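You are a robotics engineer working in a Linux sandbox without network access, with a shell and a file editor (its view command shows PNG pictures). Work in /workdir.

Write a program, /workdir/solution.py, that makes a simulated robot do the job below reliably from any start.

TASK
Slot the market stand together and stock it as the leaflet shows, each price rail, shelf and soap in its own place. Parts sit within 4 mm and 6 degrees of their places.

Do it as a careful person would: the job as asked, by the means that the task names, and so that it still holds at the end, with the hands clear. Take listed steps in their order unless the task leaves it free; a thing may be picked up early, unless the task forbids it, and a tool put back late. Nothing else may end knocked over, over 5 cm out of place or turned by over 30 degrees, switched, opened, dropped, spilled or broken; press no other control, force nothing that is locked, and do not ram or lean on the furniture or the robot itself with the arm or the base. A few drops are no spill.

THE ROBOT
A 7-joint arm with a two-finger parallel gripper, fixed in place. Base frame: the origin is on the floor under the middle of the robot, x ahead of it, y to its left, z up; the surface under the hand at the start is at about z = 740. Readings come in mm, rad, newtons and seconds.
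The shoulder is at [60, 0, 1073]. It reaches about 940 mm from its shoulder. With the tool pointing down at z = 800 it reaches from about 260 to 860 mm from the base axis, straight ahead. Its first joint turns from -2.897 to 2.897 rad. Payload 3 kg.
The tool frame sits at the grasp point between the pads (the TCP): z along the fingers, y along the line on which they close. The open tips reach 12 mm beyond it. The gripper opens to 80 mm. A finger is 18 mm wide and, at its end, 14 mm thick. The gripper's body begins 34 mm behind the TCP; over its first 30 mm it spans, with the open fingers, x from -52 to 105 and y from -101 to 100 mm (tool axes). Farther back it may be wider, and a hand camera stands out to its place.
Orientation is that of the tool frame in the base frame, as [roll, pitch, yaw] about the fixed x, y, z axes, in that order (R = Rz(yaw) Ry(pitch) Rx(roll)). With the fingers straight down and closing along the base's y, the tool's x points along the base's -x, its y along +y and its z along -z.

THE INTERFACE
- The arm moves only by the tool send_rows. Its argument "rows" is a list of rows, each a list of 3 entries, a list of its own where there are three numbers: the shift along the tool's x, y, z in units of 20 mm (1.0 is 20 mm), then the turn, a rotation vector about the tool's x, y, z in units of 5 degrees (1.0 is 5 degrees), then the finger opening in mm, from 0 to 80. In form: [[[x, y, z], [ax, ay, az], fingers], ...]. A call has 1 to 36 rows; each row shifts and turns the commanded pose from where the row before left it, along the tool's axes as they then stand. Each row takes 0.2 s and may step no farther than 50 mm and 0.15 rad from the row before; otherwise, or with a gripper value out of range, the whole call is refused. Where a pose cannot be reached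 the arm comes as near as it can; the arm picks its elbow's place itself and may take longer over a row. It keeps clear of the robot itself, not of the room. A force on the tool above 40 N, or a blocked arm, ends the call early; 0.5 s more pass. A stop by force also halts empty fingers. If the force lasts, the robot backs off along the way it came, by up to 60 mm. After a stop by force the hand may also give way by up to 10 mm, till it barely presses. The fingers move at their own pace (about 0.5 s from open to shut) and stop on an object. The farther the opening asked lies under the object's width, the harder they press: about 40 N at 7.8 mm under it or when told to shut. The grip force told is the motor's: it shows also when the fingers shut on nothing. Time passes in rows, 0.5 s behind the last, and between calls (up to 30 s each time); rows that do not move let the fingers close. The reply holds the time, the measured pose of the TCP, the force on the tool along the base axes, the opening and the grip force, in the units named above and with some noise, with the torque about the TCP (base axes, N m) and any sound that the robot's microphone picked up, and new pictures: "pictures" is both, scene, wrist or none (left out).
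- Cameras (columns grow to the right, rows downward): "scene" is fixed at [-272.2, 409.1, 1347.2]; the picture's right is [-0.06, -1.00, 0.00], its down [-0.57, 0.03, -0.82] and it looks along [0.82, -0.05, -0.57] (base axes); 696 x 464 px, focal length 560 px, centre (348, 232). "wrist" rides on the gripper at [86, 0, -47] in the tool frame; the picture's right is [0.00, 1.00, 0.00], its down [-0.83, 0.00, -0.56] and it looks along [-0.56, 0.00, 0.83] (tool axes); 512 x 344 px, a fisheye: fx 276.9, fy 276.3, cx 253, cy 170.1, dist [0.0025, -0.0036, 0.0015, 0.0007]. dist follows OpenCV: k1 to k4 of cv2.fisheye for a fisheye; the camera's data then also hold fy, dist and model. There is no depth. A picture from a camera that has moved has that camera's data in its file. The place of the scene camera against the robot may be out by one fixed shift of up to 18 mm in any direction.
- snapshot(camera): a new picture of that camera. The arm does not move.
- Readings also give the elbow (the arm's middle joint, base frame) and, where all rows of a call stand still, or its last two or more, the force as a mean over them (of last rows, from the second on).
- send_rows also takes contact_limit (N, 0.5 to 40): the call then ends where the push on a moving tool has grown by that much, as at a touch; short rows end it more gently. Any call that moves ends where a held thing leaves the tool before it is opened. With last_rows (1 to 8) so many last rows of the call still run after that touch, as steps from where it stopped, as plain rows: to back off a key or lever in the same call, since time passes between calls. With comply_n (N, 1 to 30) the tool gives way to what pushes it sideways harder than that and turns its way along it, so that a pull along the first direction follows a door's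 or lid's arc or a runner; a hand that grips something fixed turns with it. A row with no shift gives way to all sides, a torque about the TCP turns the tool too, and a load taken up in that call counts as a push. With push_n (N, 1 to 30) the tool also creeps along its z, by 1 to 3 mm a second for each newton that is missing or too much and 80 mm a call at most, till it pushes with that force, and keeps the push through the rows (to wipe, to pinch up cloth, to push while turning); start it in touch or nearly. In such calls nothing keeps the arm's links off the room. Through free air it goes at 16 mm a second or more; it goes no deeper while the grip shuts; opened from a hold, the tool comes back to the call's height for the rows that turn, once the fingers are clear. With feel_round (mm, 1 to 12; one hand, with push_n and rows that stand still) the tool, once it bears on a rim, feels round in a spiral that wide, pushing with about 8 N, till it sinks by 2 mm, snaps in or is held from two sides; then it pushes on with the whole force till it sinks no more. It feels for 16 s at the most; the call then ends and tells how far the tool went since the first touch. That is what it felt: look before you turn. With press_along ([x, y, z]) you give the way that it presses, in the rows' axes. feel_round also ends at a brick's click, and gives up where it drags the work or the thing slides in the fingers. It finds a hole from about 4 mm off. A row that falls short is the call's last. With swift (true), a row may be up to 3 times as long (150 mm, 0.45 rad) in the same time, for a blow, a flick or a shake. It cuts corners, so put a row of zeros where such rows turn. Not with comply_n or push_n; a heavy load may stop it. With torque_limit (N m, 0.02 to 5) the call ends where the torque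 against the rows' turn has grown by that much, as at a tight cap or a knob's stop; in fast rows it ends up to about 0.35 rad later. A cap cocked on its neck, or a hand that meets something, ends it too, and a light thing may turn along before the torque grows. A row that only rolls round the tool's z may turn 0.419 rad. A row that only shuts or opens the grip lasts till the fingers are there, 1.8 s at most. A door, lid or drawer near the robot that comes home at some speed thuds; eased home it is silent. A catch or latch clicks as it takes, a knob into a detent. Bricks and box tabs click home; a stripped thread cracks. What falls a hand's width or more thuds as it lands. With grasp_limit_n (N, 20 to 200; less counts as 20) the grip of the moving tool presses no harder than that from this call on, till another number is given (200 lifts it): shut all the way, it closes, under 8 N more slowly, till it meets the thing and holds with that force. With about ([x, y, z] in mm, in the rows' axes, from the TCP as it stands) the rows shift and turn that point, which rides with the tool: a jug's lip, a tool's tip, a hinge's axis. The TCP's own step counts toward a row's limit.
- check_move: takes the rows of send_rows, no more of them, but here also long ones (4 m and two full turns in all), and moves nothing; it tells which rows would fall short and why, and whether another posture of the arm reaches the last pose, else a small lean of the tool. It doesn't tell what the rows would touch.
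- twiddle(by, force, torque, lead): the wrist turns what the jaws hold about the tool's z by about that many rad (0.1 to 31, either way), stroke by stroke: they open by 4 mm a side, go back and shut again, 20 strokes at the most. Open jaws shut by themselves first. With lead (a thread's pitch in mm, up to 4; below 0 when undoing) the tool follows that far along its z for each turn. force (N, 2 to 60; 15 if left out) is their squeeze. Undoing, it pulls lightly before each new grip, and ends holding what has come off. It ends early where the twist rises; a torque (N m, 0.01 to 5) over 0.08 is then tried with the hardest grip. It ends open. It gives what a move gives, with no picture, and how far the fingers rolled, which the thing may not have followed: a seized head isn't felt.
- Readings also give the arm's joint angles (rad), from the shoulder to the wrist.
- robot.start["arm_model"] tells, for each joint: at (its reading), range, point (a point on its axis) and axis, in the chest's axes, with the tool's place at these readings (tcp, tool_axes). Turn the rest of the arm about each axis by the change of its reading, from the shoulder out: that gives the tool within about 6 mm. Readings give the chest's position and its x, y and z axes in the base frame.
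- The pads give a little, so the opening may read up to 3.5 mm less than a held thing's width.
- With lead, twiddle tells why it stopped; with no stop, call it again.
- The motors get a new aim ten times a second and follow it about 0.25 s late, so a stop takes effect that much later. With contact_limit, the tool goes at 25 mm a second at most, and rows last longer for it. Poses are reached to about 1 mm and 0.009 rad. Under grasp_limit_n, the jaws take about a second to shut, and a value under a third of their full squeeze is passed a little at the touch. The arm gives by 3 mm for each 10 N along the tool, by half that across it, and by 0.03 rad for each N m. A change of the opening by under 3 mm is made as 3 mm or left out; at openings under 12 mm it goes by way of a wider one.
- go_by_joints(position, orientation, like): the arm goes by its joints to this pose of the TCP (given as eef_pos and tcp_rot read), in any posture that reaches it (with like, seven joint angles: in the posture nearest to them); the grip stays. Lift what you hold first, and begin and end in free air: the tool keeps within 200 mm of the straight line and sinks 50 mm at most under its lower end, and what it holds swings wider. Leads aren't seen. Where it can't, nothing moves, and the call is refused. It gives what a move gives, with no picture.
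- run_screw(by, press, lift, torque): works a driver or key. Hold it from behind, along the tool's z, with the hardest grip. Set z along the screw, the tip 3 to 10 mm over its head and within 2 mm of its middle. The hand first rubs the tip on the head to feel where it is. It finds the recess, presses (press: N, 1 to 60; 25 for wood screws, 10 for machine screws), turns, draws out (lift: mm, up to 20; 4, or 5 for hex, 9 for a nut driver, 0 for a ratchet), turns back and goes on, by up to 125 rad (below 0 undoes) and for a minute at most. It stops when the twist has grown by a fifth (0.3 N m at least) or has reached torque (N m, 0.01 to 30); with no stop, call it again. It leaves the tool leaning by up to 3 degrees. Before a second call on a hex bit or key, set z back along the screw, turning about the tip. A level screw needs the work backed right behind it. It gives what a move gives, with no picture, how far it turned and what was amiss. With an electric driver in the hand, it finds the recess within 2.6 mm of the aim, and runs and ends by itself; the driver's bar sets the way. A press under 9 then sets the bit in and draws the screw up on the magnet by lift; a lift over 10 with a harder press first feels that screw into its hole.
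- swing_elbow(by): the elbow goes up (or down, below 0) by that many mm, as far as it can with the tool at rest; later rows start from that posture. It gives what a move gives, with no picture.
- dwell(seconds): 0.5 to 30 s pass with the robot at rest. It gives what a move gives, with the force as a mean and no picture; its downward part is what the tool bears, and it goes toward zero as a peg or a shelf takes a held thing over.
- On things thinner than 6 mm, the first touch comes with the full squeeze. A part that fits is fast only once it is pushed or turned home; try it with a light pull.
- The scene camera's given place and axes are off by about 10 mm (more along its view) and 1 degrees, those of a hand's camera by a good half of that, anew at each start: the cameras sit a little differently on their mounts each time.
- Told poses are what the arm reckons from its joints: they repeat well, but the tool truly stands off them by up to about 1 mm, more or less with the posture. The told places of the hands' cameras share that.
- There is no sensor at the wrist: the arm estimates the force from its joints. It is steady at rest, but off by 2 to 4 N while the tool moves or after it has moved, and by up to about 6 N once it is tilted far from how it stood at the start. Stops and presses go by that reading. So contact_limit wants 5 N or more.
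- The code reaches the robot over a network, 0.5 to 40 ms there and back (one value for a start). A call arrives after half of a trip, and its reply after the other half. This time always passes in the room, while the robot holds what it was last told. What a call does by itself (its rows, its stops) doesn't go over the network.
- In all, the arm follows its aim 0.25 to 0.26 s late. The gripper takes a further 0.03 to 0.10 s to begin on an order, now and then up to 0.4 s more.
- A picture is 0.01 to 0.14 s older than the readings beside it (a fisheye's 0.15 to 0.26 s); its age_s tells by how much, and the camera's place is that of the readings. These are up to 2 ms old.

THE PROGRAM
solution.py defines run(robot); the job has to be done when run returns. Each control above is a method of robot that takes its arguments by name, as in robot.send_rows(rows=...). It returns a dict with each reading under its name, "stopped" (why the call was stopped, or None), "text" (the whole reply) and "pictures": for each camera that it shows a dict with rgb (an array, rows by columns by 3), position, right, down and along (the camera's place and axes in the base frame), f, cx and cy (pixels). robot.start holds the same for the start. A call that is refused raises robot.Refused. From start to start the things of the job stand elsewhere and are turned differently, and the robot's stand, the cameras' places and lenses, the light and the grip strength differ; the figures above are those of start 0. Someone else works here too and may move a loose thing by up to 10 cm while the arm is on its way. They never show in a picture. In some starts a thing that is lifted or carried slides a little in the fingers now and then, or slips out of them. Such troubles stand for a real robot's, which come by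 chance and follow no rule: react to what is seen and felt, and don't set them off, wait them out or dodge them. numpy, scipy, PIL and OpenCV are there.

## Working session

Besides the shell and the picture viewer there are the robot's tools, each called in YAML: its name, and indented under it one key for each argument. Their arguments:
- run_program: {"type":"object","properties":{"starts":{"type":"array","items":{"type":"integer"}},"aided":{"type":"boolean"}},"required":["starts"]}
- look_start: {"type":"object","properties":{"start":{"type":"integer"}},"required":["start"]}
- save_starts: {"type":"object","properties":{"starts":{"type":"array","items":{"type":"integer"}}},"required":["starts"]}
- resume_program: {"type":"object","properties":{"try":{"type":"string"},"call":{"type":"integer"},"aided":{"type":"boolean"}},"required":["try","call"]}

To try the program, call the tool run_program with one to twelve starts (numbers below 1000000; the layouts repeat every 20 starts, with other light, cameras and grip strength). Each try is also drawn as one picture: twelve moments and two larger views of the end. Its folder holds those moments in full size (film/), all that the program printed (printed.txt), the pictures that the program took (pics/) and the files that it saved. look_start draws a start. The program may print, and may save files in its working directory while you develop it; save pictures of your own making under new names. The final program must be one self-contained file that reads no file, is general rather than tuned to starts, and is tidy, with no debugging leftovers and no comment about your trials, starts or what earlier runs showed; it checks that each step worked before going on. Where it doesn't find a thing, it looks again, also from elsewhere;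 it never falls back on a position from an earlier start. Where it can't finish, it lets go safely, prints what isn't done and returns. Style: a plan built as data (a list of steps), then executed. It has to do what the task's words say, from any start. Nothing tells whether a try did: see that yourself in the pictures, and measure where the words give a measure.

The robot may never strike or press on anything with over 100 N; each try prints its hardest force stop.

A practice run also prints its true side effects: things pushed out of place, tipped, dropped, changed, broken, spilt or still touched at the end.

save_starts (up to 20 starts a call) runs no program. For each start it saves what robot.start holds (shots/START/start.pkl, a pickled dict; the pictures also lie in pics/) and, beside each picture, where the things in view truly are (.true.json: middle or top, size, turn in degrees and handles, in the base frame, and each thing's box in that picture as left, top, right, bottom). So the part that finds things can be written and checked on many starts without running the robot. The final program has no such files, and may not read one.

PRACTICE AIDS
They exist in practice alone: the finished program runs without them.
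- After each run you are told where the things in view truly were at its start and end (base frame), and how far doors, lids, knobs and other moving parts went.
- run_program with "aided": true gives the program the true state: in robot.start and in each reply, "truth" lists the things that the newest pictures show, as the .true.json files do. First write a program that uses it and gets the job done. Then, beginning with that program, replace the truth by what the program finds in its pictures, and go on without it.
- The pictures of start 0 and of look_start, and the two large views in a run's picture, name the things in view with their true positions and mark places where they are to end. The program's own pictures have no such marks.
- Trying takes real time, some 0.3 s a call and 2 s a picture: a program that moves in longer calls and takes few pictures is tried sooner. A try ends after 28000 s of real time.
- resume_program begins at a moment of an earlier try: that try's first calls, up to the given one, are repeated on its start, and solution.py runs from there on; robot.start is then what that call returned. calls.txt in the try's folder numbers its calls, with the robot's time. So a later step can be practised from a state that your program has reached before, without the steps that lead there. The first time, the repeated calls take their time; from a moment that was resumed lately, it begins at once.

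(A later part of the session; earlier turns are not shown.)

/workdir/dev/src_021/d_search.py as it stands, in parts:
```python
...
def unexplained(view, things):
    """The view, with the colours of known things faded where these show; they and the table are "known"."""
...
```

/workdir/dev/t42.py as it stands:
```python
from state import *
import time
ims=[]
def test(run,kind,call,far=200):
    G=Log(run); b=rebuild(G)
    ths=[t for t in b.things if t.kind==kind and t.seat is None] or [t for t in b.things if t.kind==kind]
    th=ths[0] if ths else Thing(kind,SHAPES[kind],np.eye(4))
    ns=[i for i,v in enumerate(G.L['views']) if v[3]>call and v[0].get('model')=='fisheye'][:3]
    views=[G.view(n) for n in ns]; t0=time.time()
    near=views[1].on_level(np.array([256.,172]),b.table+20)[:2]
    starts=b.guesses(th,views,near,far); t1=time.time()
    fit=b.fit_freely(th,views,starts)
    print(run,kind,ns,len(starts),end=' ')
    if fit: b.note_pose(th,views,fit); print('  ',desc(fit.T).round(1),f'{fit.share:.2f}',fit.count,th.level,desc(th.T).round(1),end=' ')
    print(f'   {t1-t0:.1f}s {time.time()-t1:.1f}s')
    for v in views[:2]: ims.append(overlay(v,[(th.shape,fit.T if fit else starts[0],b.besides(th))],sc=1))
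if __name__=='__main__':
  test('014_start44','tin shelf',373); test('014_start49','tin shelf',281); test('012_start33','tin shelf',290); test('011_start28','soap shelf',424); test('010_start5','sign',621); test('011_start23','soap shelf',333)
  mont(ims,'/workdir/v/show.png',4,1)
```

```bash
cd /workdir; cd dev; grep -n "PRINT\|Error\|error" ../runs/021_start64/trace.txt | cut -c1-200; tail -30 ../runs/021_start64/trace.txt | cut -c1-200; cat tr.sh
```

```text
182:[355 507s] PRINT soap shelf: it has slipped out of the fingers
223:[425 655s] PRINT soap shelf: the fingers met something on their way to the soap shelf
236:[436 677s] PRINT soap shelf: the fingers met something on their way to the soap shelf
270:[482 756s] PRINT soap shelf: the arm fell short
273:[483 758s] PRINT soap shelf: the arm fell short
293:[511 817s] PRINT soap shelf: the soap shelf isn't where it was
301:[522 849s] PRINT soap shelf: the fingers met something on their way to the soap shelf
334:[589 958s] PRINT candle shelf: the candle shelf isn't where it was
348:[609 1002s] PRINT candle shelf: the fingers missed the candle shelf
366:[635 1064s] PRINT candle shelf: the candle shelf isn't where it was
393:[657 1117s] PRINT candle shelf: the candle shelf has shifted in the fingers
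418:TypeError: can't multiply sequence by non-int of type 'numpy.bool'
[657 1117s]    fit#122 candle shelf HELD [v121,v122] share 0.98 n 127 moved [-11.    0.5   1.1  -0.1  -1.3   0.3]
[657 1117s]    fit#123 candle shelf HELD [v121,v122] share 0.28 n 19 moved [-5.8 -0.  -7.8 -0.  -0.3  0. ]
[657 1117s]    fit#124 candle shelf HELD [v121,v122] share 0.53 n 64 moved [ -9.8   0.2 -27.9   0.1  -5.9   0.1]
[657 1117s] PRINT candle shelf: the candle shelf has shifted in the fingers
[657 1117s] recover
[658 1124s]  put_back
[658 1124s] Traceback (most recent call last):
  File "solution.py", line 2304, in run
    try: _run(_Proxy(robot))
         ~~~~^^^^^^^^^^^^^^^
  File "solution.py", line 2194, in run
    builder.carry_out()
    ~~~~~~~~~~~~~~~~~^^
  File "solution.py", line 2169, in carry_out
    self.recover()
    ~~~~~~~~~~~~^^
  File "solution.py", line 2231, in g
    try: r = f(self, *a, **k)
             ~^^^^^^^^^^^^^^^
  File "solution.py", line 2157, in recover
    self.put_back()
    ~~~~~~~~~~~~~^^
  File "solution.py", line 2231, in g
    try: r = f(self, *a, **k)
             ~^^^^^^^^^^^^^^^
  File "solution.py", line 2132, in put_back
    for T in [thing.T] * thing.level + self.free_spots(thing):
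             ~~~~~~~~~~^~~~~~~~~~~~~
TypeError: can't multiply sequence by non-int of type 'numpy.bool'

#!/bin/bash
# tr.sh RUN from to : trace lines between call numbers
awk -v a=$2 -v b=$3 '{s=$1; gsub(/\[/,"",s); if (s+0>=a && s+0<=b) print}' /workdir/runs/$1*/trace.txt | sed -E 's/ +/ /g; s/\[ /[/g; s/-0\. /0 /g; s/([0-9])\. /\1 /g; s/\.\]/]/g; s/share //; s/moved //' | cut -c1-${4:-140}
```

```bash
cd /workdir/dev; ./tr.sh 021_start64 335 657 150 | grep -v "fit#.*stand" | awk '{k=$3" "$4; if ($3 ~ /^fit#/ && prev ~ /^fit#/ && $1==p1) next; prev=$3; p1=$1; print}'
```

```text
[337 482s] sits tin shelf [v61]
[337 482s] -> sits True
[337 482s] attempt soap shelf
[337 482s] take soap shelf 5.1 grip[0 -18 18 0 0 180] [331.3 647.6 754.5 0 0 -45.2]->[454.1 382.2 836.1 0 0 -45.1]
[337 482s] straighten_arm
[342 491s] fit#57 soap shelf [v62] 0.98 n 245 [-0.4 -0.1 0 0 0 0.1]
[345 494s] fit#58 soap shelf [v62,v63] 0.97 n 451 [-0.2 0.1 -0.1 0.1 0 -0.1]
[347 497s] feel free end-goal [-0.4 0.7 -0.7] F [-0.6, -0.6, 1.1]
[353 503s] grip (0, 200) -> 13.2 31.0 F [-1.6, -2.5, 1.9]
[354 505s] insert soap shelf [0 -13 96 0 0 0]
[355 505s] !! stopped in row 6: the held thing left the tool; the commanded pose is now the measured one | stopped in row 6: the held thing left the t
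[355 507s] PRINT soap shelf: it has slipped out of the fingers
[355 507s] recover
[358 510s] find_again soap shelf
[369 528s] fit#59 soap shelf [v64,v65,v66] 1.00 n 328 [-0.1 0 0 -2.3 -0.1 0 ]
[378 554s] fit#62 soap shelf [v67,v68,v69] 0.90 n 211 [3.9 0.1 0.1 -0.1 0.1 0 ]
[378 554s] attempt soap shelf
[378 554s] shift soap shelf 2 grips
[378 554s] -> shift False
[378 554s] clear_way soap shelf [454.1 382.2 836.1 0 0 -45.1] 2 grips
[378 554s] -> clear_way False
[378 554s] shift soap shelf 169 grips
[378 554s] take soap shelf 25.0 grip[45 0 -7 180 -30 180] [256.7 563.1 764.9 179.6 -0.4 -50.5]->[563.6 102.6 761.3 -180 0 133.3]
[378 554s] straighten_arm
[383 578s] fit#65 soap shelf [v67,v68,v69,v70] 1.00 n 432 [-0.9 -0.3 -1 -0.3 0.5 0.4]
[386 582s] fit#66 soap shelf [v67,v68,v69,v70,v71] 1.00 n 538 [0 0 0 -0.1 0 0 ]
[388 585s] feel free end-goal [-0.8 0.4 1.4] F [-3.6, -2.1, 6.6]
[394 596s] grip (0, 200) -> 53.4 30.2 F [-3.3, 0.3, 18.3]
[395 598s] set_down [563.6 102.6 761.3 -180 0 133.3]
[400 608s] fit#67 soap shelf HELD [v72,v73] 1.00 n 105 [1.6 -1.3 2.7 2.4 -9.8 -0.3]
[401 611s] feel free end-goal [-0.2 0.5 0.3] F [-1.4, -0.3, -0.7]
[404 612s] fit#68 soap shelf HELD [v74,v75] 0.95 n 93 [0.1 -0.2 0.1 0 0.3 0 ]
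[404 612s] lower [563.6 102.6 761.3 -180 0 133.3] 4.0
[409 618s] feel TOUCH end-goal [0.2 -0.6 7.2] F [-0.4, 0.4, 2.0]
[410 634s] ROUND [0.1 0 -2.7] rot 1.7 17s 
[410 634s] -> lower True
[415 640s] -> shift True
[415 640s] attempt soap shelf
[415 640s] shift soap shelf 2 grips
[415 640s] -> shift False
[415 640s] clear_way soap shelf [454.1 382.2 836.1 0 0 -45.1] 2 grips
[415 640s] -> clear_way False
[415 640s] shift soap shelf 169 grips
[415 640s] take soap shelf 40.6 grip[0 0 -7 180 -45 180] [564.9 102.3 761.3 180 0 134.8]->[511.7 157.7 861.2 0 70 133.3]
[415 640s] straighten_arm
[420 649s] fit#69 soap shelf [v76] 1.00 n 165 [0.7 0.8 1.5 0 0 -0.9]
[423 652s] fit#70 soap shelf [v76,v77] 1.00 n 292 [0 -0.5 0.6 0 0 0 ]
[425 655s] feel TOUCH end-goal [4.8 -4.8 6.8] F [-0.8, 0.6, 1.2]
[425 655s] PRINT soap shelf: the fingers met something on their way to the soap shelf
[425 655s] recover
[426 657s] attempt soap shelf
[426 657s] shift soap shelf 2 grips
[426 657s] -> shift False
[426 657s] clear_way soap shelf [454.1 382.2 836.1 0 0 -45.1] 2 grips
[426 657s] -> clear_way False
[426 657s] shift soap shelf 169 grips
[426 657s] take soap shelf 39.4 grip[0 0 -7 180 -45 0] [564.2 101.9 763.4 180 0 133.9]->[511.7 157.7 861.2 0 -70 -46.7]
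[426 657s] straighten_arm
[431 670s] fit#71 soap shelf [v78] 1.00 n 164 [-0.4 -0.7 0.2 0 0 -0.1]
[434 674s] fit#72 soap shelf [v78,v79] 1.00 n 292 [-0.1 0 0.1 0 0 0 ]
[436 677s] feel TOUCH end-goal [-3.9 4.3 6.5] F [-0.6, -3.2, 3.6]
[436 677s] PRINT soap shelf: the fingers met something on their way to the soap shelf
[436 677s] recover
[437 678s] attempt soap shelf
[437 678s] shift soap shelf 2 grips
[437 678s] -> shift False
[437 678s] clear_way soap shelf [454.1 382.2 836.1 0 0 -45.1] 2 grips
[437 678s] -> clear_way False
[437 678s] shift soap shelf 169 grips
[437 678s] take soap shelf 41.2 grip[45 0 -7 180 -45 0] [564.4 101.1 763.7 180 0 -46.2]->[511.7 157.7 861.2 0 -70 -46.7]
[437 678s] straighten_arm
[444 696s] fit#73 soap shelf [v80] 1.00 n 145 [-0.5 0.4 0 0 0 0.1]
[447 699s] fit#74 soap shelf [v80,v81] 1.00 n 263 [0 0 0 0 0 0]
[449 703s] feel TOUCH end-goal [0.7 -0.9 1.6] F [-1.2, -0.9, 1.1]
[455 713s] grip (0, 200) -> 53.4 31.1 F [0.2, -1.4, 14.5]
[456 715s] set_down [511.7 157.7 861.2 0 -70 -46.7]
[461 726s] fit#75 soap shelf HELD [v82,v83] 0.98 n 101 [3.2 -1.1 4.2 0.3 -0.6 0.2]
[462 728s] feel free end-goal [-0.6 -0.4 0.1] F [-0.4, 1.0, 0.2]
[465 729s] fit#76 soap shelf HELD [v84,v85] 0.99 n 98 [-0.6 -0.2 -1.2 0 0.1 0 ]
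[465 729s] lower [511.7 157.7 861.2 0 -70 -46.7] 4.0
[470 736s] feel TOUCH end-goal [1.3 0.3 2.9] F [-1.5, 0.0, 1.9]
[470 736s] -> lower True
[475 741s] -> shift True
[475 741s] attempt soap shelf
[475 741s] shift soap shelf 2 grips
[475 741s] -> shift False
[475 741s] clear_way soap shelf [454.1 382.2 836.1 0 0 -45.1] 2 grips
[475 741s] -> clear_way False
[475 741s] shift soap shelf 169 grips
[475 741s] take soap shelf 19.5 grip[45 0 16 0 45 0] [511.7 158.5 868.1 -46.5 -90 0 ]->[563.6 102.6 753.1 0 0 -46.7]
[475 741s] straighten_arm
[476 741s] !! None | out of reach, approached as far as the arm can: row 32 (row 32: joint 5, 6 at its end (1 is at the shoulder); short by 3.0 mm and
[481 755s] fit#77 soap shelf [v86] 0.35 n 78 [5.5 7.3 -0.1 0 0 -0.3]
[481 755s] find_again soap shelf
[482 755s] !! None | out of reach, approached as far as the arm can: row 3 (row 3: joint 5, 6 at its end (1 is at the shoulder); short by 11.0 mm and 
[482 756s] PRINT soap shelf: the arm fell short
[482 756s] recover
[483 756s] !! None | out of reach, approached as far as the arm can: row 3 (row 3: joint 5, 6 at its end (1 is at the shoulder); short by 6.0 mm and 0
[483 758s] PRINT soap shelf: the arm fell short
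[483 758s] recover
[484 758s] !! None | out of reach, approached as far as the arm can: row 3 (row 3: joint 5, 6 at its end (1 is at the shoulder); short by 6.0 mm and 0
[484 759s] attempt soap shelf
[484 759s] shift soap shelf 2 grips
[484 759s] -> shift False
[484 759s] clear_way soap shelf [454.1 382.2 836.1 0 0 -45.1] 2 grips
[484 759s] -> clear_way False
[484 759s] shift soap shelf 169 grips
[484 759s] take soap shelf 21.4 grip[85 0 16 0 45 0] [511.7 158.5 868.1 -46.5 -90 0 ]->[563.6 102.6 753.1 0 0 -46.7]
[484 759s] straighten_arm
[485 759s] !! None | out of reach, approached as far as the arm can: row 5 (row 5: joint 5, 6 at its end (1 is at the shoulder); short by 7.0 mm and 0
[491 777s] fit#78 soap shelf [v87] 0.35 n 70 [-10 -4.5 0 0 0 -1.8]
[491 777s] find_again soap shelf
[502 792s] fit#79 soap shelf [v88,v89,v90] 0.89 n 843 [0 0.1 -0.1 -0.8 -0.1 0 ]
[511 817s] fit#82 soap shelf [v91,v92,v93] 0.78 n 728 [0 0 0 0 0 -0]
[511 817s] PRINT soap shelf: the soap shelf isn't where it was
[511 817s] recover
[512 832s] attempt soap shelf
[512 832s] take soap shelf 5.0 grip[0 -18 18 0 0 180] [561.5 93.1 754.5 0 0 -50.7]->[454.1 382.2 836.1 0 0 -45.1]
[512 832s] straighten_arm
[517 842s] fit#85 soap shelf [v91,v92,v93,v94] 0.81 n 951 [-0.2 0.1 0.2 0 0 0 ]
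[520 846s] fit#86 soap shelf [v91,v92,v93,v94,v95] 0.82 n 1135 [-0.1 -0.1 -0.1 0.1 0 0 ]
[522 849s] feel TOUCH end-goal [0.4 -0.1 10.8] F [-0.8, -1.1, 4.4]
[522 849s] PRINT soap shelf: the fingers met something on their way to the soap shelf
[522 849s] recover
[523 851s] attempt soap shelf
[523 851s] take soap shelf 5.1 grip[0 -18 18 0 0 180] [561.3 92.9 754.6 0 -0.1 129.3]->[454.1 382.2 836.1 0 0 -45.1]
[523 851s] straighten_arm
[528 861s] fit#87 soap shelf [v96] 0.80 n 199 [-0.4 0.4 -0.3 0.1 0 0 ]
[531 865s] fit#88 soap shelf [v96,v97] 0.79 n 361 [0.1 -0.1 -0.2 0.1 0 0 ]
[533 868s] feel free end-goal [0.5 0.3 1 ] F [-3.3, -0.8, 3.6]
[539 873s] grip (0, 200) -> 13.2 30.6 F [1.1, -1.5, 1.7]
[540 875s] insert soap shelf [0 -13 96 0 0 0]
[545 886s] fit#89 soap shelf HELD [v98,v99] 0.91 n 231 [0.7 0.4 -0.5 0 -0.3 0 ]
[546 889s] feel free end-goal [0.1 -0.1 -0.1] F [-1.0, -0.4, 1.2]
[549 890s] fit#91 soap shelf HELD [v100,v101] 0.92 n 231 [0.2 0.4 0.2 0 0 0 ]
[549 890s] lower [453.3 381.6 836.1 0 0 -45 ] 8.0
[554 897s] feel TOUCH end-goal [-0.2 0.3 4.4] F [-0.8, -1.6, 4.0]
[554 897s] -> lower True
[564 909s] sits soap shelf [v102]
[564 909s] -> sits True
[564 909s] attempt candle shelf
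[564 909s] take candle shelf 6.2 grip[-37 0 14 0 0 0] [218.1 534.4 754.5 0 0 134.9]->[490.6 419 876.1 0 0 134.9]
[564 909s] straighten_arm
[569 916s] fit#95 candle shelf [v103] 0.17 n 51 [4.1 -7.5 0.1 0 0 1.7]
[569 916s] find_again candle shelf
[580 934s] fit#96 candle shelf [v104,v105,v106] 0.99 n 82 [-0.3 -0.1 0 0.3 0.1 0.1]
[589 958s] fit#99 candle shelf [v107,v108,v109] 0.97 n 199 [-3.5 -0.5 -0.2 7.1 -1.7 -1.5]
[589 958s] PRINT candle shelf: the candle shelf isn't where it was
[589 958s] recover
[590 971s] attempt candle shelf
[590 971s] shift candle shelf 2 grips
[590 971s] -> shift False
[590 971s] clear_way candle shelf [490.6 419 876.1 0 0 -45.1] 2 grips
[590 971s] -> clear_way False
[590 971s] shift candle shelf 169 grips
[590 971s] take candle shelf 41.9 grip[45 0 -7 180 -45 0] [534.4 37.9 768.2 180 0 -50.9]->[512 588.6 848.2 0 -70 -40 ]
[590 971s] straighten_arm
[595 985s] fit#102 candle shelf [v107,v108,v109,v110] 0.84 n 289 [-2.3 1.1 -2.9 -0.1 -0.1 0.4]
[598 989s] fit#103 candle shelf [v107,v108,v109,v110,v111] 0.79 n 367 [0.1 0.1 -0.4 0 0 0 ]
[600 993s] feel free end-goal [0 -0.2 0.2] F [-0.5, -1.3, 2.3]
[606 998s] grip (0, 200) -> 0.0 23.2 F [-0.6, 0.9, 1.0]
[609 1002s] PRINT candle shelf: the fingers missed the candle shelf
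[609 1002s] recover
[610 1003s] attempt candle shelf
[610 1003s] shift candle shelf 2 grips
[610 1003s] -> shift False
[610 1003s] clear_way candle shelf [490.6 419 876.1 0 0 -45.1] 2 grips
[610 1003s] -> clear_way False
[610 1003s] shift candle shelf 169 grips
[610 1003s] take candle shelf 42.9 grip[45 0 -7 180 -45 0] [537 38.5 764.9 -179.8 -0.1 129.5]->[512 588.6 848.2 0 -70 -40 ]
[610 1003s] straighten_arm
[615 1020s] fit#104 candle shelf [v112] 0.36 n 52 [-2 2.6 0 0 0 -3.5]
[615 1020s] find_again candle shelf
[626 1040s] fit#105 candle shelf [v113,v114,v115] 1.00 n 308 [0 0.1 -0.2 1.7 0 -0.1]
[635 1064s] fit#108 candle shelf [v116,v117,v118] 1.00 n 308 [0 0 0 0.1 0 0 ]
[635 1064s] PRINT candle shelf: the candle shelf isn't where it was
[635 1064s] recover
[636 1078s] attempt candle shelf
[636 1078s] shift candle shelf 2 grips
[636 1078s] -> shift False
[636 1078s] clear_way candle shelf [490.6 419 876.1 0 0 -45.1] 2 grips
[636 1078s] -> clear_way False
[636 1078s] shift candle shelf 169 grips
[636 1078s] take candle shelf 44.2 grip[85 0 -7 180 -45 0] [516.8 23.6 756 170 -2.1 123.2]->[512 588.6 848.2 0 -70 -40 ]
[636 1078s] straighten_arm
[641 1094s] fit#111 candle shelf [v116,v117,v118,v119] 1.00 n 408 [0 0.1 0 -0.7 0 0 ]
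[644 1097s] fit#112 candle shelf [v116,v117,v118,v119,v120] 1.00 n 526 [-0.3 -0.1 -0.2 0 -0.1 0 ]
[646 1100s] feel free end-goal [0.3 -0.2 0.2] F [-0.6, -1.1, 2.0]
[652 1106s] grip (0, 200) -> 49.4 30.9 F [-1.7, -1.8, 2.6]
[653 1108s] set_down [512 588.6 848.2 0 -70 -40 ]
[657 1117s] fit#113 candle shelf HELD [v121,v122] 0.24 n 29 [11.8 0 -11.1 0.2 4.6 0 ]
[657 1117s] PRINT candle shelf: the candle shelf has shifted in the fingers
[657 1117s] recover
```

```bash
cd /workdir/dev; python show.py 021_start64 s=1 c=3 v62 v65 v68 v71 v72 v76 v82 v86 v89 v92 v103 v108
```

```text
(no output)
```

View /workdir/v/show.png

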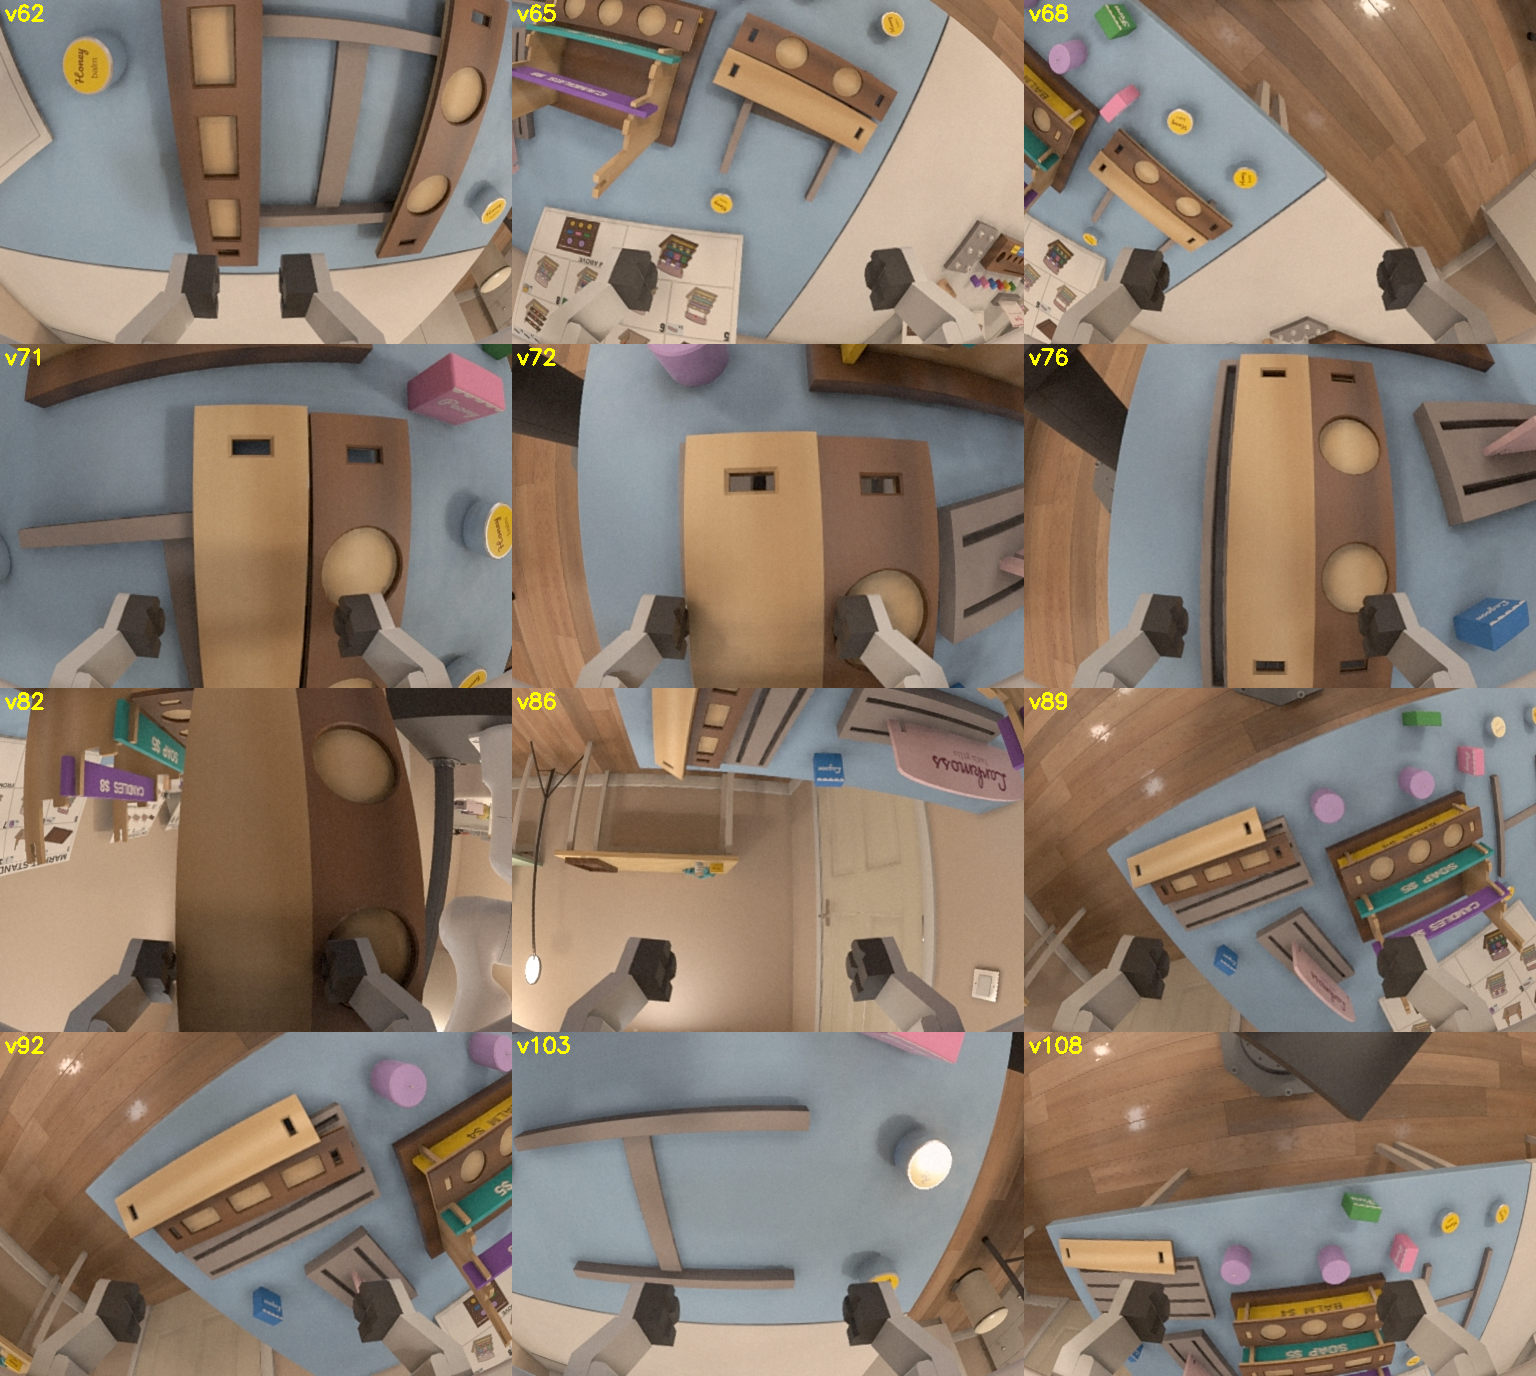

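```bash
cd /workdir/dev; cat > tq.sh <<'EOF'
#!/bin/bash
# condensed trace
/workdir/dev/tr.sh $1 $2 $3 ${4:-150} | grep -v "fit#.*stand\|straighten_arm\|-> shift False\|-> clear_way False\|shift .* [0-9] grips\|-> sits True\|-> lower True\|-> shift True" | awk '{if ($3 ~ /^fit#/ && prev ~ /^fit#/ && $1==p1) next; prev=$3; p1=$1; $2=""; print}'
EOF
chmod +x tq.sh; ./tq.sh 021_start59 345 732 | head -90
```

```text
[348  grip (0, 200) -> 13.1 33.9 F [-0.9, 1.0, -0.6]
[349  insert soap shelf [0 -13 96 0 0 0]
[350  !! stopped in row 15: the held thing left the tool; the commanded pose is now the measured one | stopped in row 15: the held thing left the
[350  PRINT soap shelf: it has slipped out of the fingers
[350  recover
[353  find_again soap shelf
[364  fit#58 soap shelf [v61,v62,v63] 0.76 n 70 [0.1 0 0 0 0 0.1]
[373  fit#61 soap shelf [v64,v65,v66] 0.64 n 158 [-3.3 -26.2 13.5 4.5 -5 3.5]
[391  fit#64 soap shelf [v67,v68,v69,v70,v71,v72] 0.59 n 132 [9.9 2.3 -11.2 -1 -0.9 -2.3]
[400  fit#67 soap shelf [v73,v74,v75] 0.71 n 85 [-3.1 11 -12.2 -0.5 -7.5 -4.5]
[400  attempt soap shelf
[400  clear_way soap shelf [529.2 514.1 836.9 0 0 -40.7] 2 grips
[400  shift soap shelf 169 grips
[400  take soap shelf 21.2 grip[85 0 -5 180 0 0] [293.1 683.8 757 178.4 0.6 138.5]->[638.7 214.3 762.1 180 0 133.4]
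[405  fit#70 soap shelf [v73,v74,v75,v76] 0.99 n 132 [1.9 -0.1 0.2 -0.1 0.4 -0.1]
[408  fit#71 soap shelf [v73,v74,v75,v76,v77] 0.00 n 0 [0 0 0 0 0 -0]
[408  find_again soap shelf
[419  fit#72 soap shelf [v78,v79,v80] 0.85 n 204 [0.9 11.4 3.2 -0.2 0.2 0 ]
[428  fit#75 soap shelf [v81,v82,v83] 0.65 n 41 [1.1 -28.6 3.7 4.5 -5.5 0.6]
[446  fit#78 soap shelf [v84,v85,v86,v87,v88,v89] 1.00 n 17 [-1 0 -0.2 0.1 0 -0.5]
[455  fit#81 soap shelf [v90,v91,v92] 0.84 n 84 [0.5 1.6 -1.8 -0.6 0 -0.1]
[455  PRINT soap shelf: the soap shelf isn't where it was
[455  recover
[456  attempt soap shelf
[456  take soap shelf 4.9 grip[0 -18 18 0 0 180] [380.6 294.7 740.9 0 0 -45.1]->[529.2 514.1 836.9 0 0 -40.7]
[461  fit#84 soap shelf [v90,v91,v92,v93] 0.38 n 133 [-4.4 1.4 0.6 0 0 -0.2]
[461  find_again soap shelf
[472  fit#85 soap shelf [v94,v95,v96] 0.98 n 45 [-3.9 8.7 7.5 -1.8 -0.1 1.1]
[481  fit#88 soap shelf [v97,v98,v99] 0.85 n 11 [2.1 -0.4 1.3 0.8 4.9 -4.4]
[499  fit#91 soap shelf [v100,v101,v102,v103,v104,v105] 0.96 n 23 [0.4 0.2 -0.9 -3.1 3.8 -0.5]
[508  fit#94 soap shelf [v106,v107,v108] 0.56 n 15 [0 -0.1 0 -0.2 0 0.2]
[508  PRINT soap shelf: the soap shelf is nowhere to be seen
[508  recover
[509  attempt soap shelf
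[509  clear_way soap shelf [529.2 514.1 836.9 0 0 -40.7] 2 grips
[509  shift soap shelf 169 grips
[509  clear_way soap shelf [529.2 514.1 836.9 0 0 -40.7] 169 grips
[509  find_again soap shelf
[518  fit#97 soap shelf [v109,v110,v111] 0.74 n 17 [0.1 10.4 -19.4 1.5 -0.1 0.8]
[527  fit#100 soap shelf [v112,v113,v114] 1.00 n 52 [0 -0.1 0.2 0 0.1 0 ]
[527  PRINT soap shelf: the soap shelf can't be reached
[527  recover
[528  attempt soap shelf
[528  clear_way soap shelf [529.2 514.1 836.9 0 0 -40.7] 2 grips
[528  shift soap shelf 169 grips
[528  take soap shelf 30.3 grip[30 14 4 90 0 180] [489.8 223.2 773.5 89.2 -4.1 -43.7]->[626.8 202.9 777.4 70 0 -46.6]
[535  fit#103 soap shelf [v112,v113,v114,v115] 0.99 n 151 [-4.1 0.5 3.8 2 3.1 -1.1]
[538  fit#104 soap shelf [v112,v113,v114,v115,v116] 0.80 n 174 [0.5 -2.3 -7.4 -3 -2.2 -0.1]
[540  feel free end-goal [-0.4 0.4 -0.1] F [-2.0, 1.8, 0.6]
[546  grip (0, 200) -> 0.0 26.4 F [-2.0, 0.9, -0.7]
[549  PRINT soap shelf: the fingers missed the soap shelf
[549  recover
[550  attempt soap shelf
[550  clear_way soap shelf [529.2 514.1 836.9 0 0 -40.7] 2 grips
[550  shift soap shelf 169 grips
[550  take soap shelf 30.6 grip[30 14 4 -90 0 0] [486 224.3 769.8 88.2 -3.2 -45 ]->[650.7 225.6 777.4 70 0 133.4]
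[563  fit#105 soap shelf [v117,v118,v119] 0.32 n 304 [-8.8 6.6 -3.1 4.2 3.2 0.2]
[563  find_again soap shelf
[574  fit#106 soap shelf [v120,v121,v122] 0.57 n 465 [7.8 12 -9.9 3.7 0.1 0.2]
[583  fit#109 soap shelf [v123,v124,v125] 0.99 n 145 [0.1 -1 -2.4 -0.1 0 0 ]
[583  PRINT soap shelf: the soap shelf isn't where it was
[583  recover
[584  attempt soap shelf
[584  clear_way soap shelf [529.2 514.1 836.9 0 0 -40.7] 2 grips
[584  shift soap shelf 169 grips
[584  take soap shelf 30.3 grip[30 14 4 90 0 180] [585.8 124.4 765.9 90 0 -45 ]->[626.8 202.9 777.4 70 0 -46.6]
[589  fit#112 soap shelf [v123,v124,v125,v126] 0.97 n 233 [9.4 -0.7 -0.4 0 0 -0.1]
[592  fit#113 soap shelf [v123,v124,v125,v126,v127] 0.98 n 318 [0.2 -0.1 -0.2 0 0 0 ]
[594  feel free end-goal [0.5 0.3 0.1] F [-1.3, 0.5, -0.3]
[600  grip (0, 200) -> 0.0 26.6 F [-0.7, 0.9, -0.4]
[603  PRINT soap shelf: the fingers missed the soap shelf
[603  recover
[604  attempt soap shelf
[604  clear_way soap shelf [529.2 514.1 836.9 0 0 -40.7] 2 grips
[604  shift soap shelf 169 grips
[604  take soap shelf 30.5 grip[30 14 4 -90 0 0] [592 117 765.3 90 0 -45.1]->[650.7 225.6 777.4 70 0 133.4]
[609  fit#114 soap shelf [v128] 0.48 n 109 [0.3 1.3 0 0 0 0.3]
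[609  find_again soap shelf
[620  fit#115 soap shelf [v129,v130,v131] 0.19 n 3 [0 -1 -9.8 -5 -4.3 2.3]
[629  fit#118 soap shelf [v132,v133,v134] 0.44 n 35 [2.3 -0.3 1.7 0.1 -0.1 0 ]
[629  PRINT soap shelf: the soap shelf isn't where it was
[629  recover
[630  attempt soap shelf
[630  clear_way soap shelf [529.2 514.1 836.9 0 0 -40.7] 2 grips
[630  shift soap shelf 169 grips
[630  take soap shelf 34.0 grip[85 14 4 90 0 165] [876.8 217.5 789.6 83.6 -10.3 -133.3]->[607.6 197.4 804.6 69.4 -14.1 -56.3]
[637  fit#121 soap shelf [v132,v133,v134,v135] 0.53 n 280 [-1.4 0.5 -1.1 -4.4 0.2 -0.8]
[637  find_again soap shelf
[648  fit#122 soap shelf [v136,v137,v138] 0.81 n 111 [1.1 -0.2 -0.1 -0.2 0.4 -0.4]
[657  fit#125 soap shelf [v139,v140,v141] 0.40 n 117 [-12.5 -5.2 0.7 -2.5 -5.1 -2 ]
```

```bash
cd /workdir/dev; python show.py 021_start59 s=1 c=3 v61 v62 v63 v64 v65 v66 v67 v68 v70 v79 v95 v115
```

```text
(no output)
```

View /workdir/v/show.png

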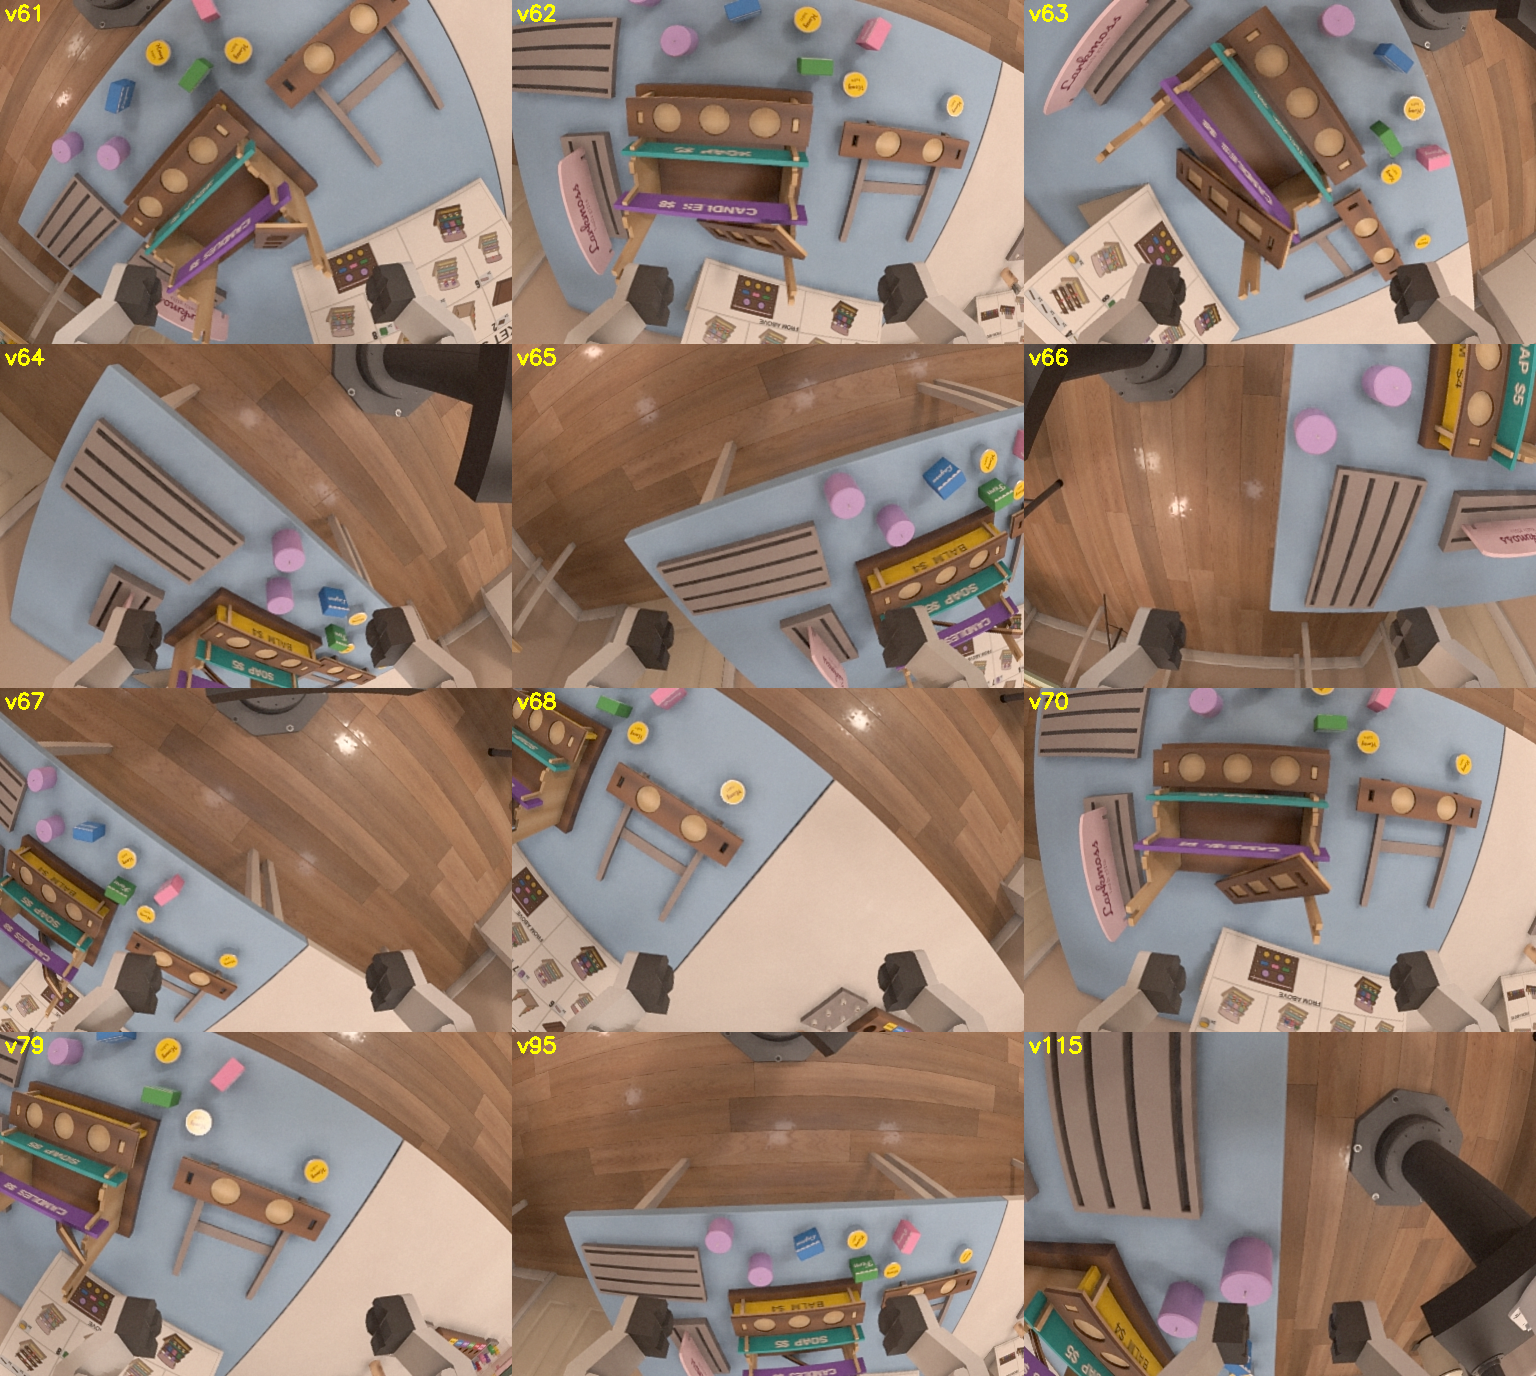

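```bash
cd /workdir/dev
cat t51.py; cat state.py | head -60; grep -l "shelf: it has slipped" ../runs/*/trace.txt | while read f; do echo $f $(grep -A4 "shelf: it has slipped" $f | grep -o "fit#[0-9]* [a-z]* shelf *\[[v0-9,]*\]" ); done
```

```text
from t42 import *
test('017_start49','tin shelf',327); test('014_start46','tin shelf',285); test('017_start57','soap shelf',336); test('014_start44','tin shelf',373)
mont(ims[::2],'/workdir/v/show.png',2,1)
"""Rebuild a Builder from a run's final log."""
import sys; sys.path.insert(0,'/workdir/dev')
from show import *
class R: start={'eef_pos':[400,300,1000],'tcp_rot':[np.pi,0,np.pi],'opening':80}
def rebuild(G,key='things'):
    b=Builder(R); L=G.L; b.table=L['table']; b.tint=L['tint']; b.mount=G.mount; b.outline=ConvexHull(L['outline'])
    prev=None
    for k,T,seat,bx in L[key]:
        sh=SHAPES[k] if k!='rack' else block(*(bx[0,1]-bx[0,0]))
        b.things.append(Thing(k,sh,T,seat))
    b.panel_rack=next((t for t in b.things if t.kind=='rack' and t.shape.high[2]==20),None); b.base=b.things[0]; b.plan=make_plan(('tin','soap','candle'),SOAPS)
    for s in b.plan:
        for t in b.things:
            if t.kind==s.kind and t.seat is not None and gap(t.seat,s.seat)<1: s.thing=t
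    return b
def plot(b,extra=(),name='/workdir/v/show.png'):
    im=np.full((900,900,3),255,np.uint8); c=b.base.T[:2,3]
    def px(p): return np.c_[450-(p[:,1]-c[1])*.75,450-(p[:,0]-c[0])*.75].astype(np.int32)
    cv2.polylines(im,[px(b.outline.points[b.outline.vertices])],True,(200,100,0),1)
    cv2.circle(im,tuple(px(SHOULDER[None])[0]),int(804*.75),(0,200,0),1)
    for t,col in [(t,(0,0,0)) for t in b.things]+[(t,(0,0,255)) for t in extra]:
        for u in px(apply(t.T,t.shape.skin)): cv2.circle(im,tuple(u),0,col,-1)
        if t.kind not in('rack','hand'): cv2.putText(im,t.kind,tuple(px(t.middle[None])[0]),0,0.4,(255,0,0),1)
    cv2.imwrite(name,im)
../runs/011_start23/trace.txt fit#60 soap shelf [v56] fit#61 soap shelf [v57]
../runs/011_start28/trace.txt fit#83 soap shelf [v73] fit#84 soap shelf [v73]
../runs/012_start33/trace.txt fit#46 tin shelf [v49] fit#47 tin shelf [v50]
../runs/014_start44/trace.txt fit#54 tin shelf [v59,v60,v61] fit#55 tin shelf [v59,v60,v61] fit#61 tin shelf [v69,v70,v71] fit#62 tin shelf [v69,v70,v71]
../runs/014_start46/trace.txt fit#47 tin shelf [v51,v52,v53] fit#48 tin shelf [v51,v52,v53]
../runs/014_start49/trace.txt fit#47 tin shelf [v51,v52,v53] fit#48 tin shelf [v51,v52,v53]
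../runs/015_start47/trace.txt fit#58 soap shelf [v61,v62,v63] fit#59 soap shelf [v61,v62,v63]
../runs/015_start51/trace.txt fit#56 soap shelf [v60,v61,v62] fit#57 soap shelf [v60,v61,v62]
../runs/017_start49/trace.txt fit#47 tin shelf [v51,v52,v53] fit#48 tin shelf [v51,v52,v53] fit#55 tin shelf [v59,v60,v61] fit#56 tin shelf [v59,v60,v61]
../runs/017_start53/trace.txt fit#55 soap shelf [v58,v59,v60] fit#56 soap shelf [v58,v59,v60]
../runs/017_start57/trace.txt fit#56 soap shelf [v59,v60,v61] fit#57 soap shelf [v59,v60,v61]
../runs/021_start59/trace.txt fit#58 soap shelf [v61,v62,v63] fit#59 soap shelf [v61,v62,v63]
../runs/021_start64/trace.txt fit#59 soap shelf [v64,v65,v66] fit#60 soap shelf [v64,v65,v66]
```

```bash
cd /workdir/dev; cat t42.py; sed -n 1,60p show.py; cat t43.py | head -30
```

```text
from state import *
import time
ims=[]
def test(run,kind,call,far=200):
    G=Log(run); b=rebuild(G)
    ths=[t for t in b.things if t.kind==kind and t.seat is None] or [t for t in b.things if t.kind==kind]
    th=ths[0] if ths else Thing(kind,SHAPES[kind],np.eye(4))
    ns=[i for i,v in enumerate(G.L['views']) if v[3]>call and v[0].get('model')=='fisheye'][:3]
    views=[G.view(n) for n in ns]; t0=time.time()
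    near=views[1].on_level(np.array([256.,172]),b.table+20)[:2]
    starts=b.guesses(th,views,near,far); t1=time.time()
    fit=b.fit_freely(th,views,starts)
    print(run,kind,ns,len(starts),end=' ')
    if fit: b.note_pose(th,views,fit); print('  ',desc(fit.T).round(1),f'{fit.share:.2f}',fit.count,th.level,desc(th.T).round(1),end=' ')
    print(f'   {t1-t0:.1f}s {time.time()-t1:.1f}s')
    for v in views[:2]: ims.append(overlay(v,[(th.shape,fit.T if fit else starts[0],b.besides(th))],sc=1))
if __name__=='__main__':
  test('014_start44','tin shelf',373); test('014_start49','tin shelf',281); test('012_start33','tin shelf',290); test('011_start28','soap shelf',424); test('010_start5','sign',621); test('011_start23','soap shelf',333)
  mont(ims,'/workdir/v/show.png',4,1)
"""python dev/show.py RUN [fN | vN | fN:x0,y0,x1,y1]... -> v/show.png   (fN/gN: first/last view's overlay of fit N; vN: plain view)"""
import sys,glob,pickle
sys.path.insert(0,'/workdir/dev')
from core import *
class Log:
    def __init__(s,run):
        s.dir=sorted(glob.glob(f'/workdir/runs/{run}*'))[0]; s.L=pickle.load(open(s.dir+'/log.pkl','rb')); s.mount=s.L['mount']; s._v={}
    def shot(s,shot):
        if 'at' not in shot: return shot
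        with open(s.dir+'/shots.pkl','rb') as f: f.seek(shot['at']); return pickle.load(f)
    def view(s,n):
        if n not in s._v:
            shot,tool,op,call=s.L['views'][n]; shot=s.shot(shot); w=shot.get('model')=='fisheye'; v=View(shot,s.mount if w else s.L['scene_mount'],tool,op); classify(v,s.L['tint'] if w else table_tint([v])); v.n=n; s._v[n]=v
        return s._v[n]
    def fit(s,n):
        f=s.L['fits'][n]
        shape=SHAPES[f['name']] if f['name']!='stand' else Shape(f['shape'][0],f['shape'][1].astype(float))
        views=[s.view(i).from_tool() if f['hand'] else s.view(i) for i in f['views']]
        others=[Thing(k,Shape(b,np.zeros((0,6,3))),T) for k,T,b in f['others']]
        return f,shape,views,others
if __name__=='__main__':
    G=Log(sys.argv[1]); ims=[]; cols=2; sc=2
    for a in sys.argv[2:]:
        if a.startswith('c='): cols=int(a[2:]); continue
        if a.startswith('s='): sc=int(a[2:]); continue
        crop=None
        if ':' in a: a,c=a.split(':'); crop=[int(x) for x in c.split(',')]
        if a[0]=='v': im=overlay(G.view(int(a[1:])),[],sc=sc,crop=crop)
        else:
            f,shape,views,others=G.fit(int(a[1:])); im=overlay(views[0 if a[0]=='f' else -1],[(shape,f['T'],others)],sc=sc,crop=crop)
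        cv2.putText(im,a,(5,20),0,0.7,(0,255,255),2); ims.append(im)
    mont(ims,'/workdir/v/show.png',min(cols,len(ims)),1)
import glob,re,sys
for d in sorted(glob.glob('/workdir/runs/01[1-9]_*')+glob.glob('/workdir/runs/02*')):
    if len(sys.argv)>1 and sys.argv[1] not in d: continue
    try: lines=open(d+'/trace.txt').read().splitlines()
    except: continue
    ev=[]; n=0; kind=None; tg=0
    for l in lines:
        t=re.match(r'\[(\d+) (\d+)s\]',l)
        if not t: continue
        m=re.search(r'\] +take ([a-z ]+?) (grip|\d)',l)
        if m: kind=m.group(1)
        if 'grip (0, ' in l: n+=1; tg=int(t.group(2))
        if 'held thing left' in l: ev.append(f'DROP#{n} {kind} +{int(t.group(2))-tg}s c{t.group(1)}')
        m=re.search(r'fit#(\d+) ([a-z ]+) HELD.*share (\S+).*moved \[(.*)\]',l)
        if m:
            v=[float(x) for x in m.group(4).split()]
            if max(abs(v[0]),abs(v[2]))>4.5 or abs(v[4])>4: ev.append(f'slide#{n} {kind} +{int(t.group(2))-tg}s f{m.group(1)} {m.group(3)} x{v[0]} z{v[2]} p{v[4]}')
    if ev: print(d[-11:],n,'|'.join(ev[:5]))
```

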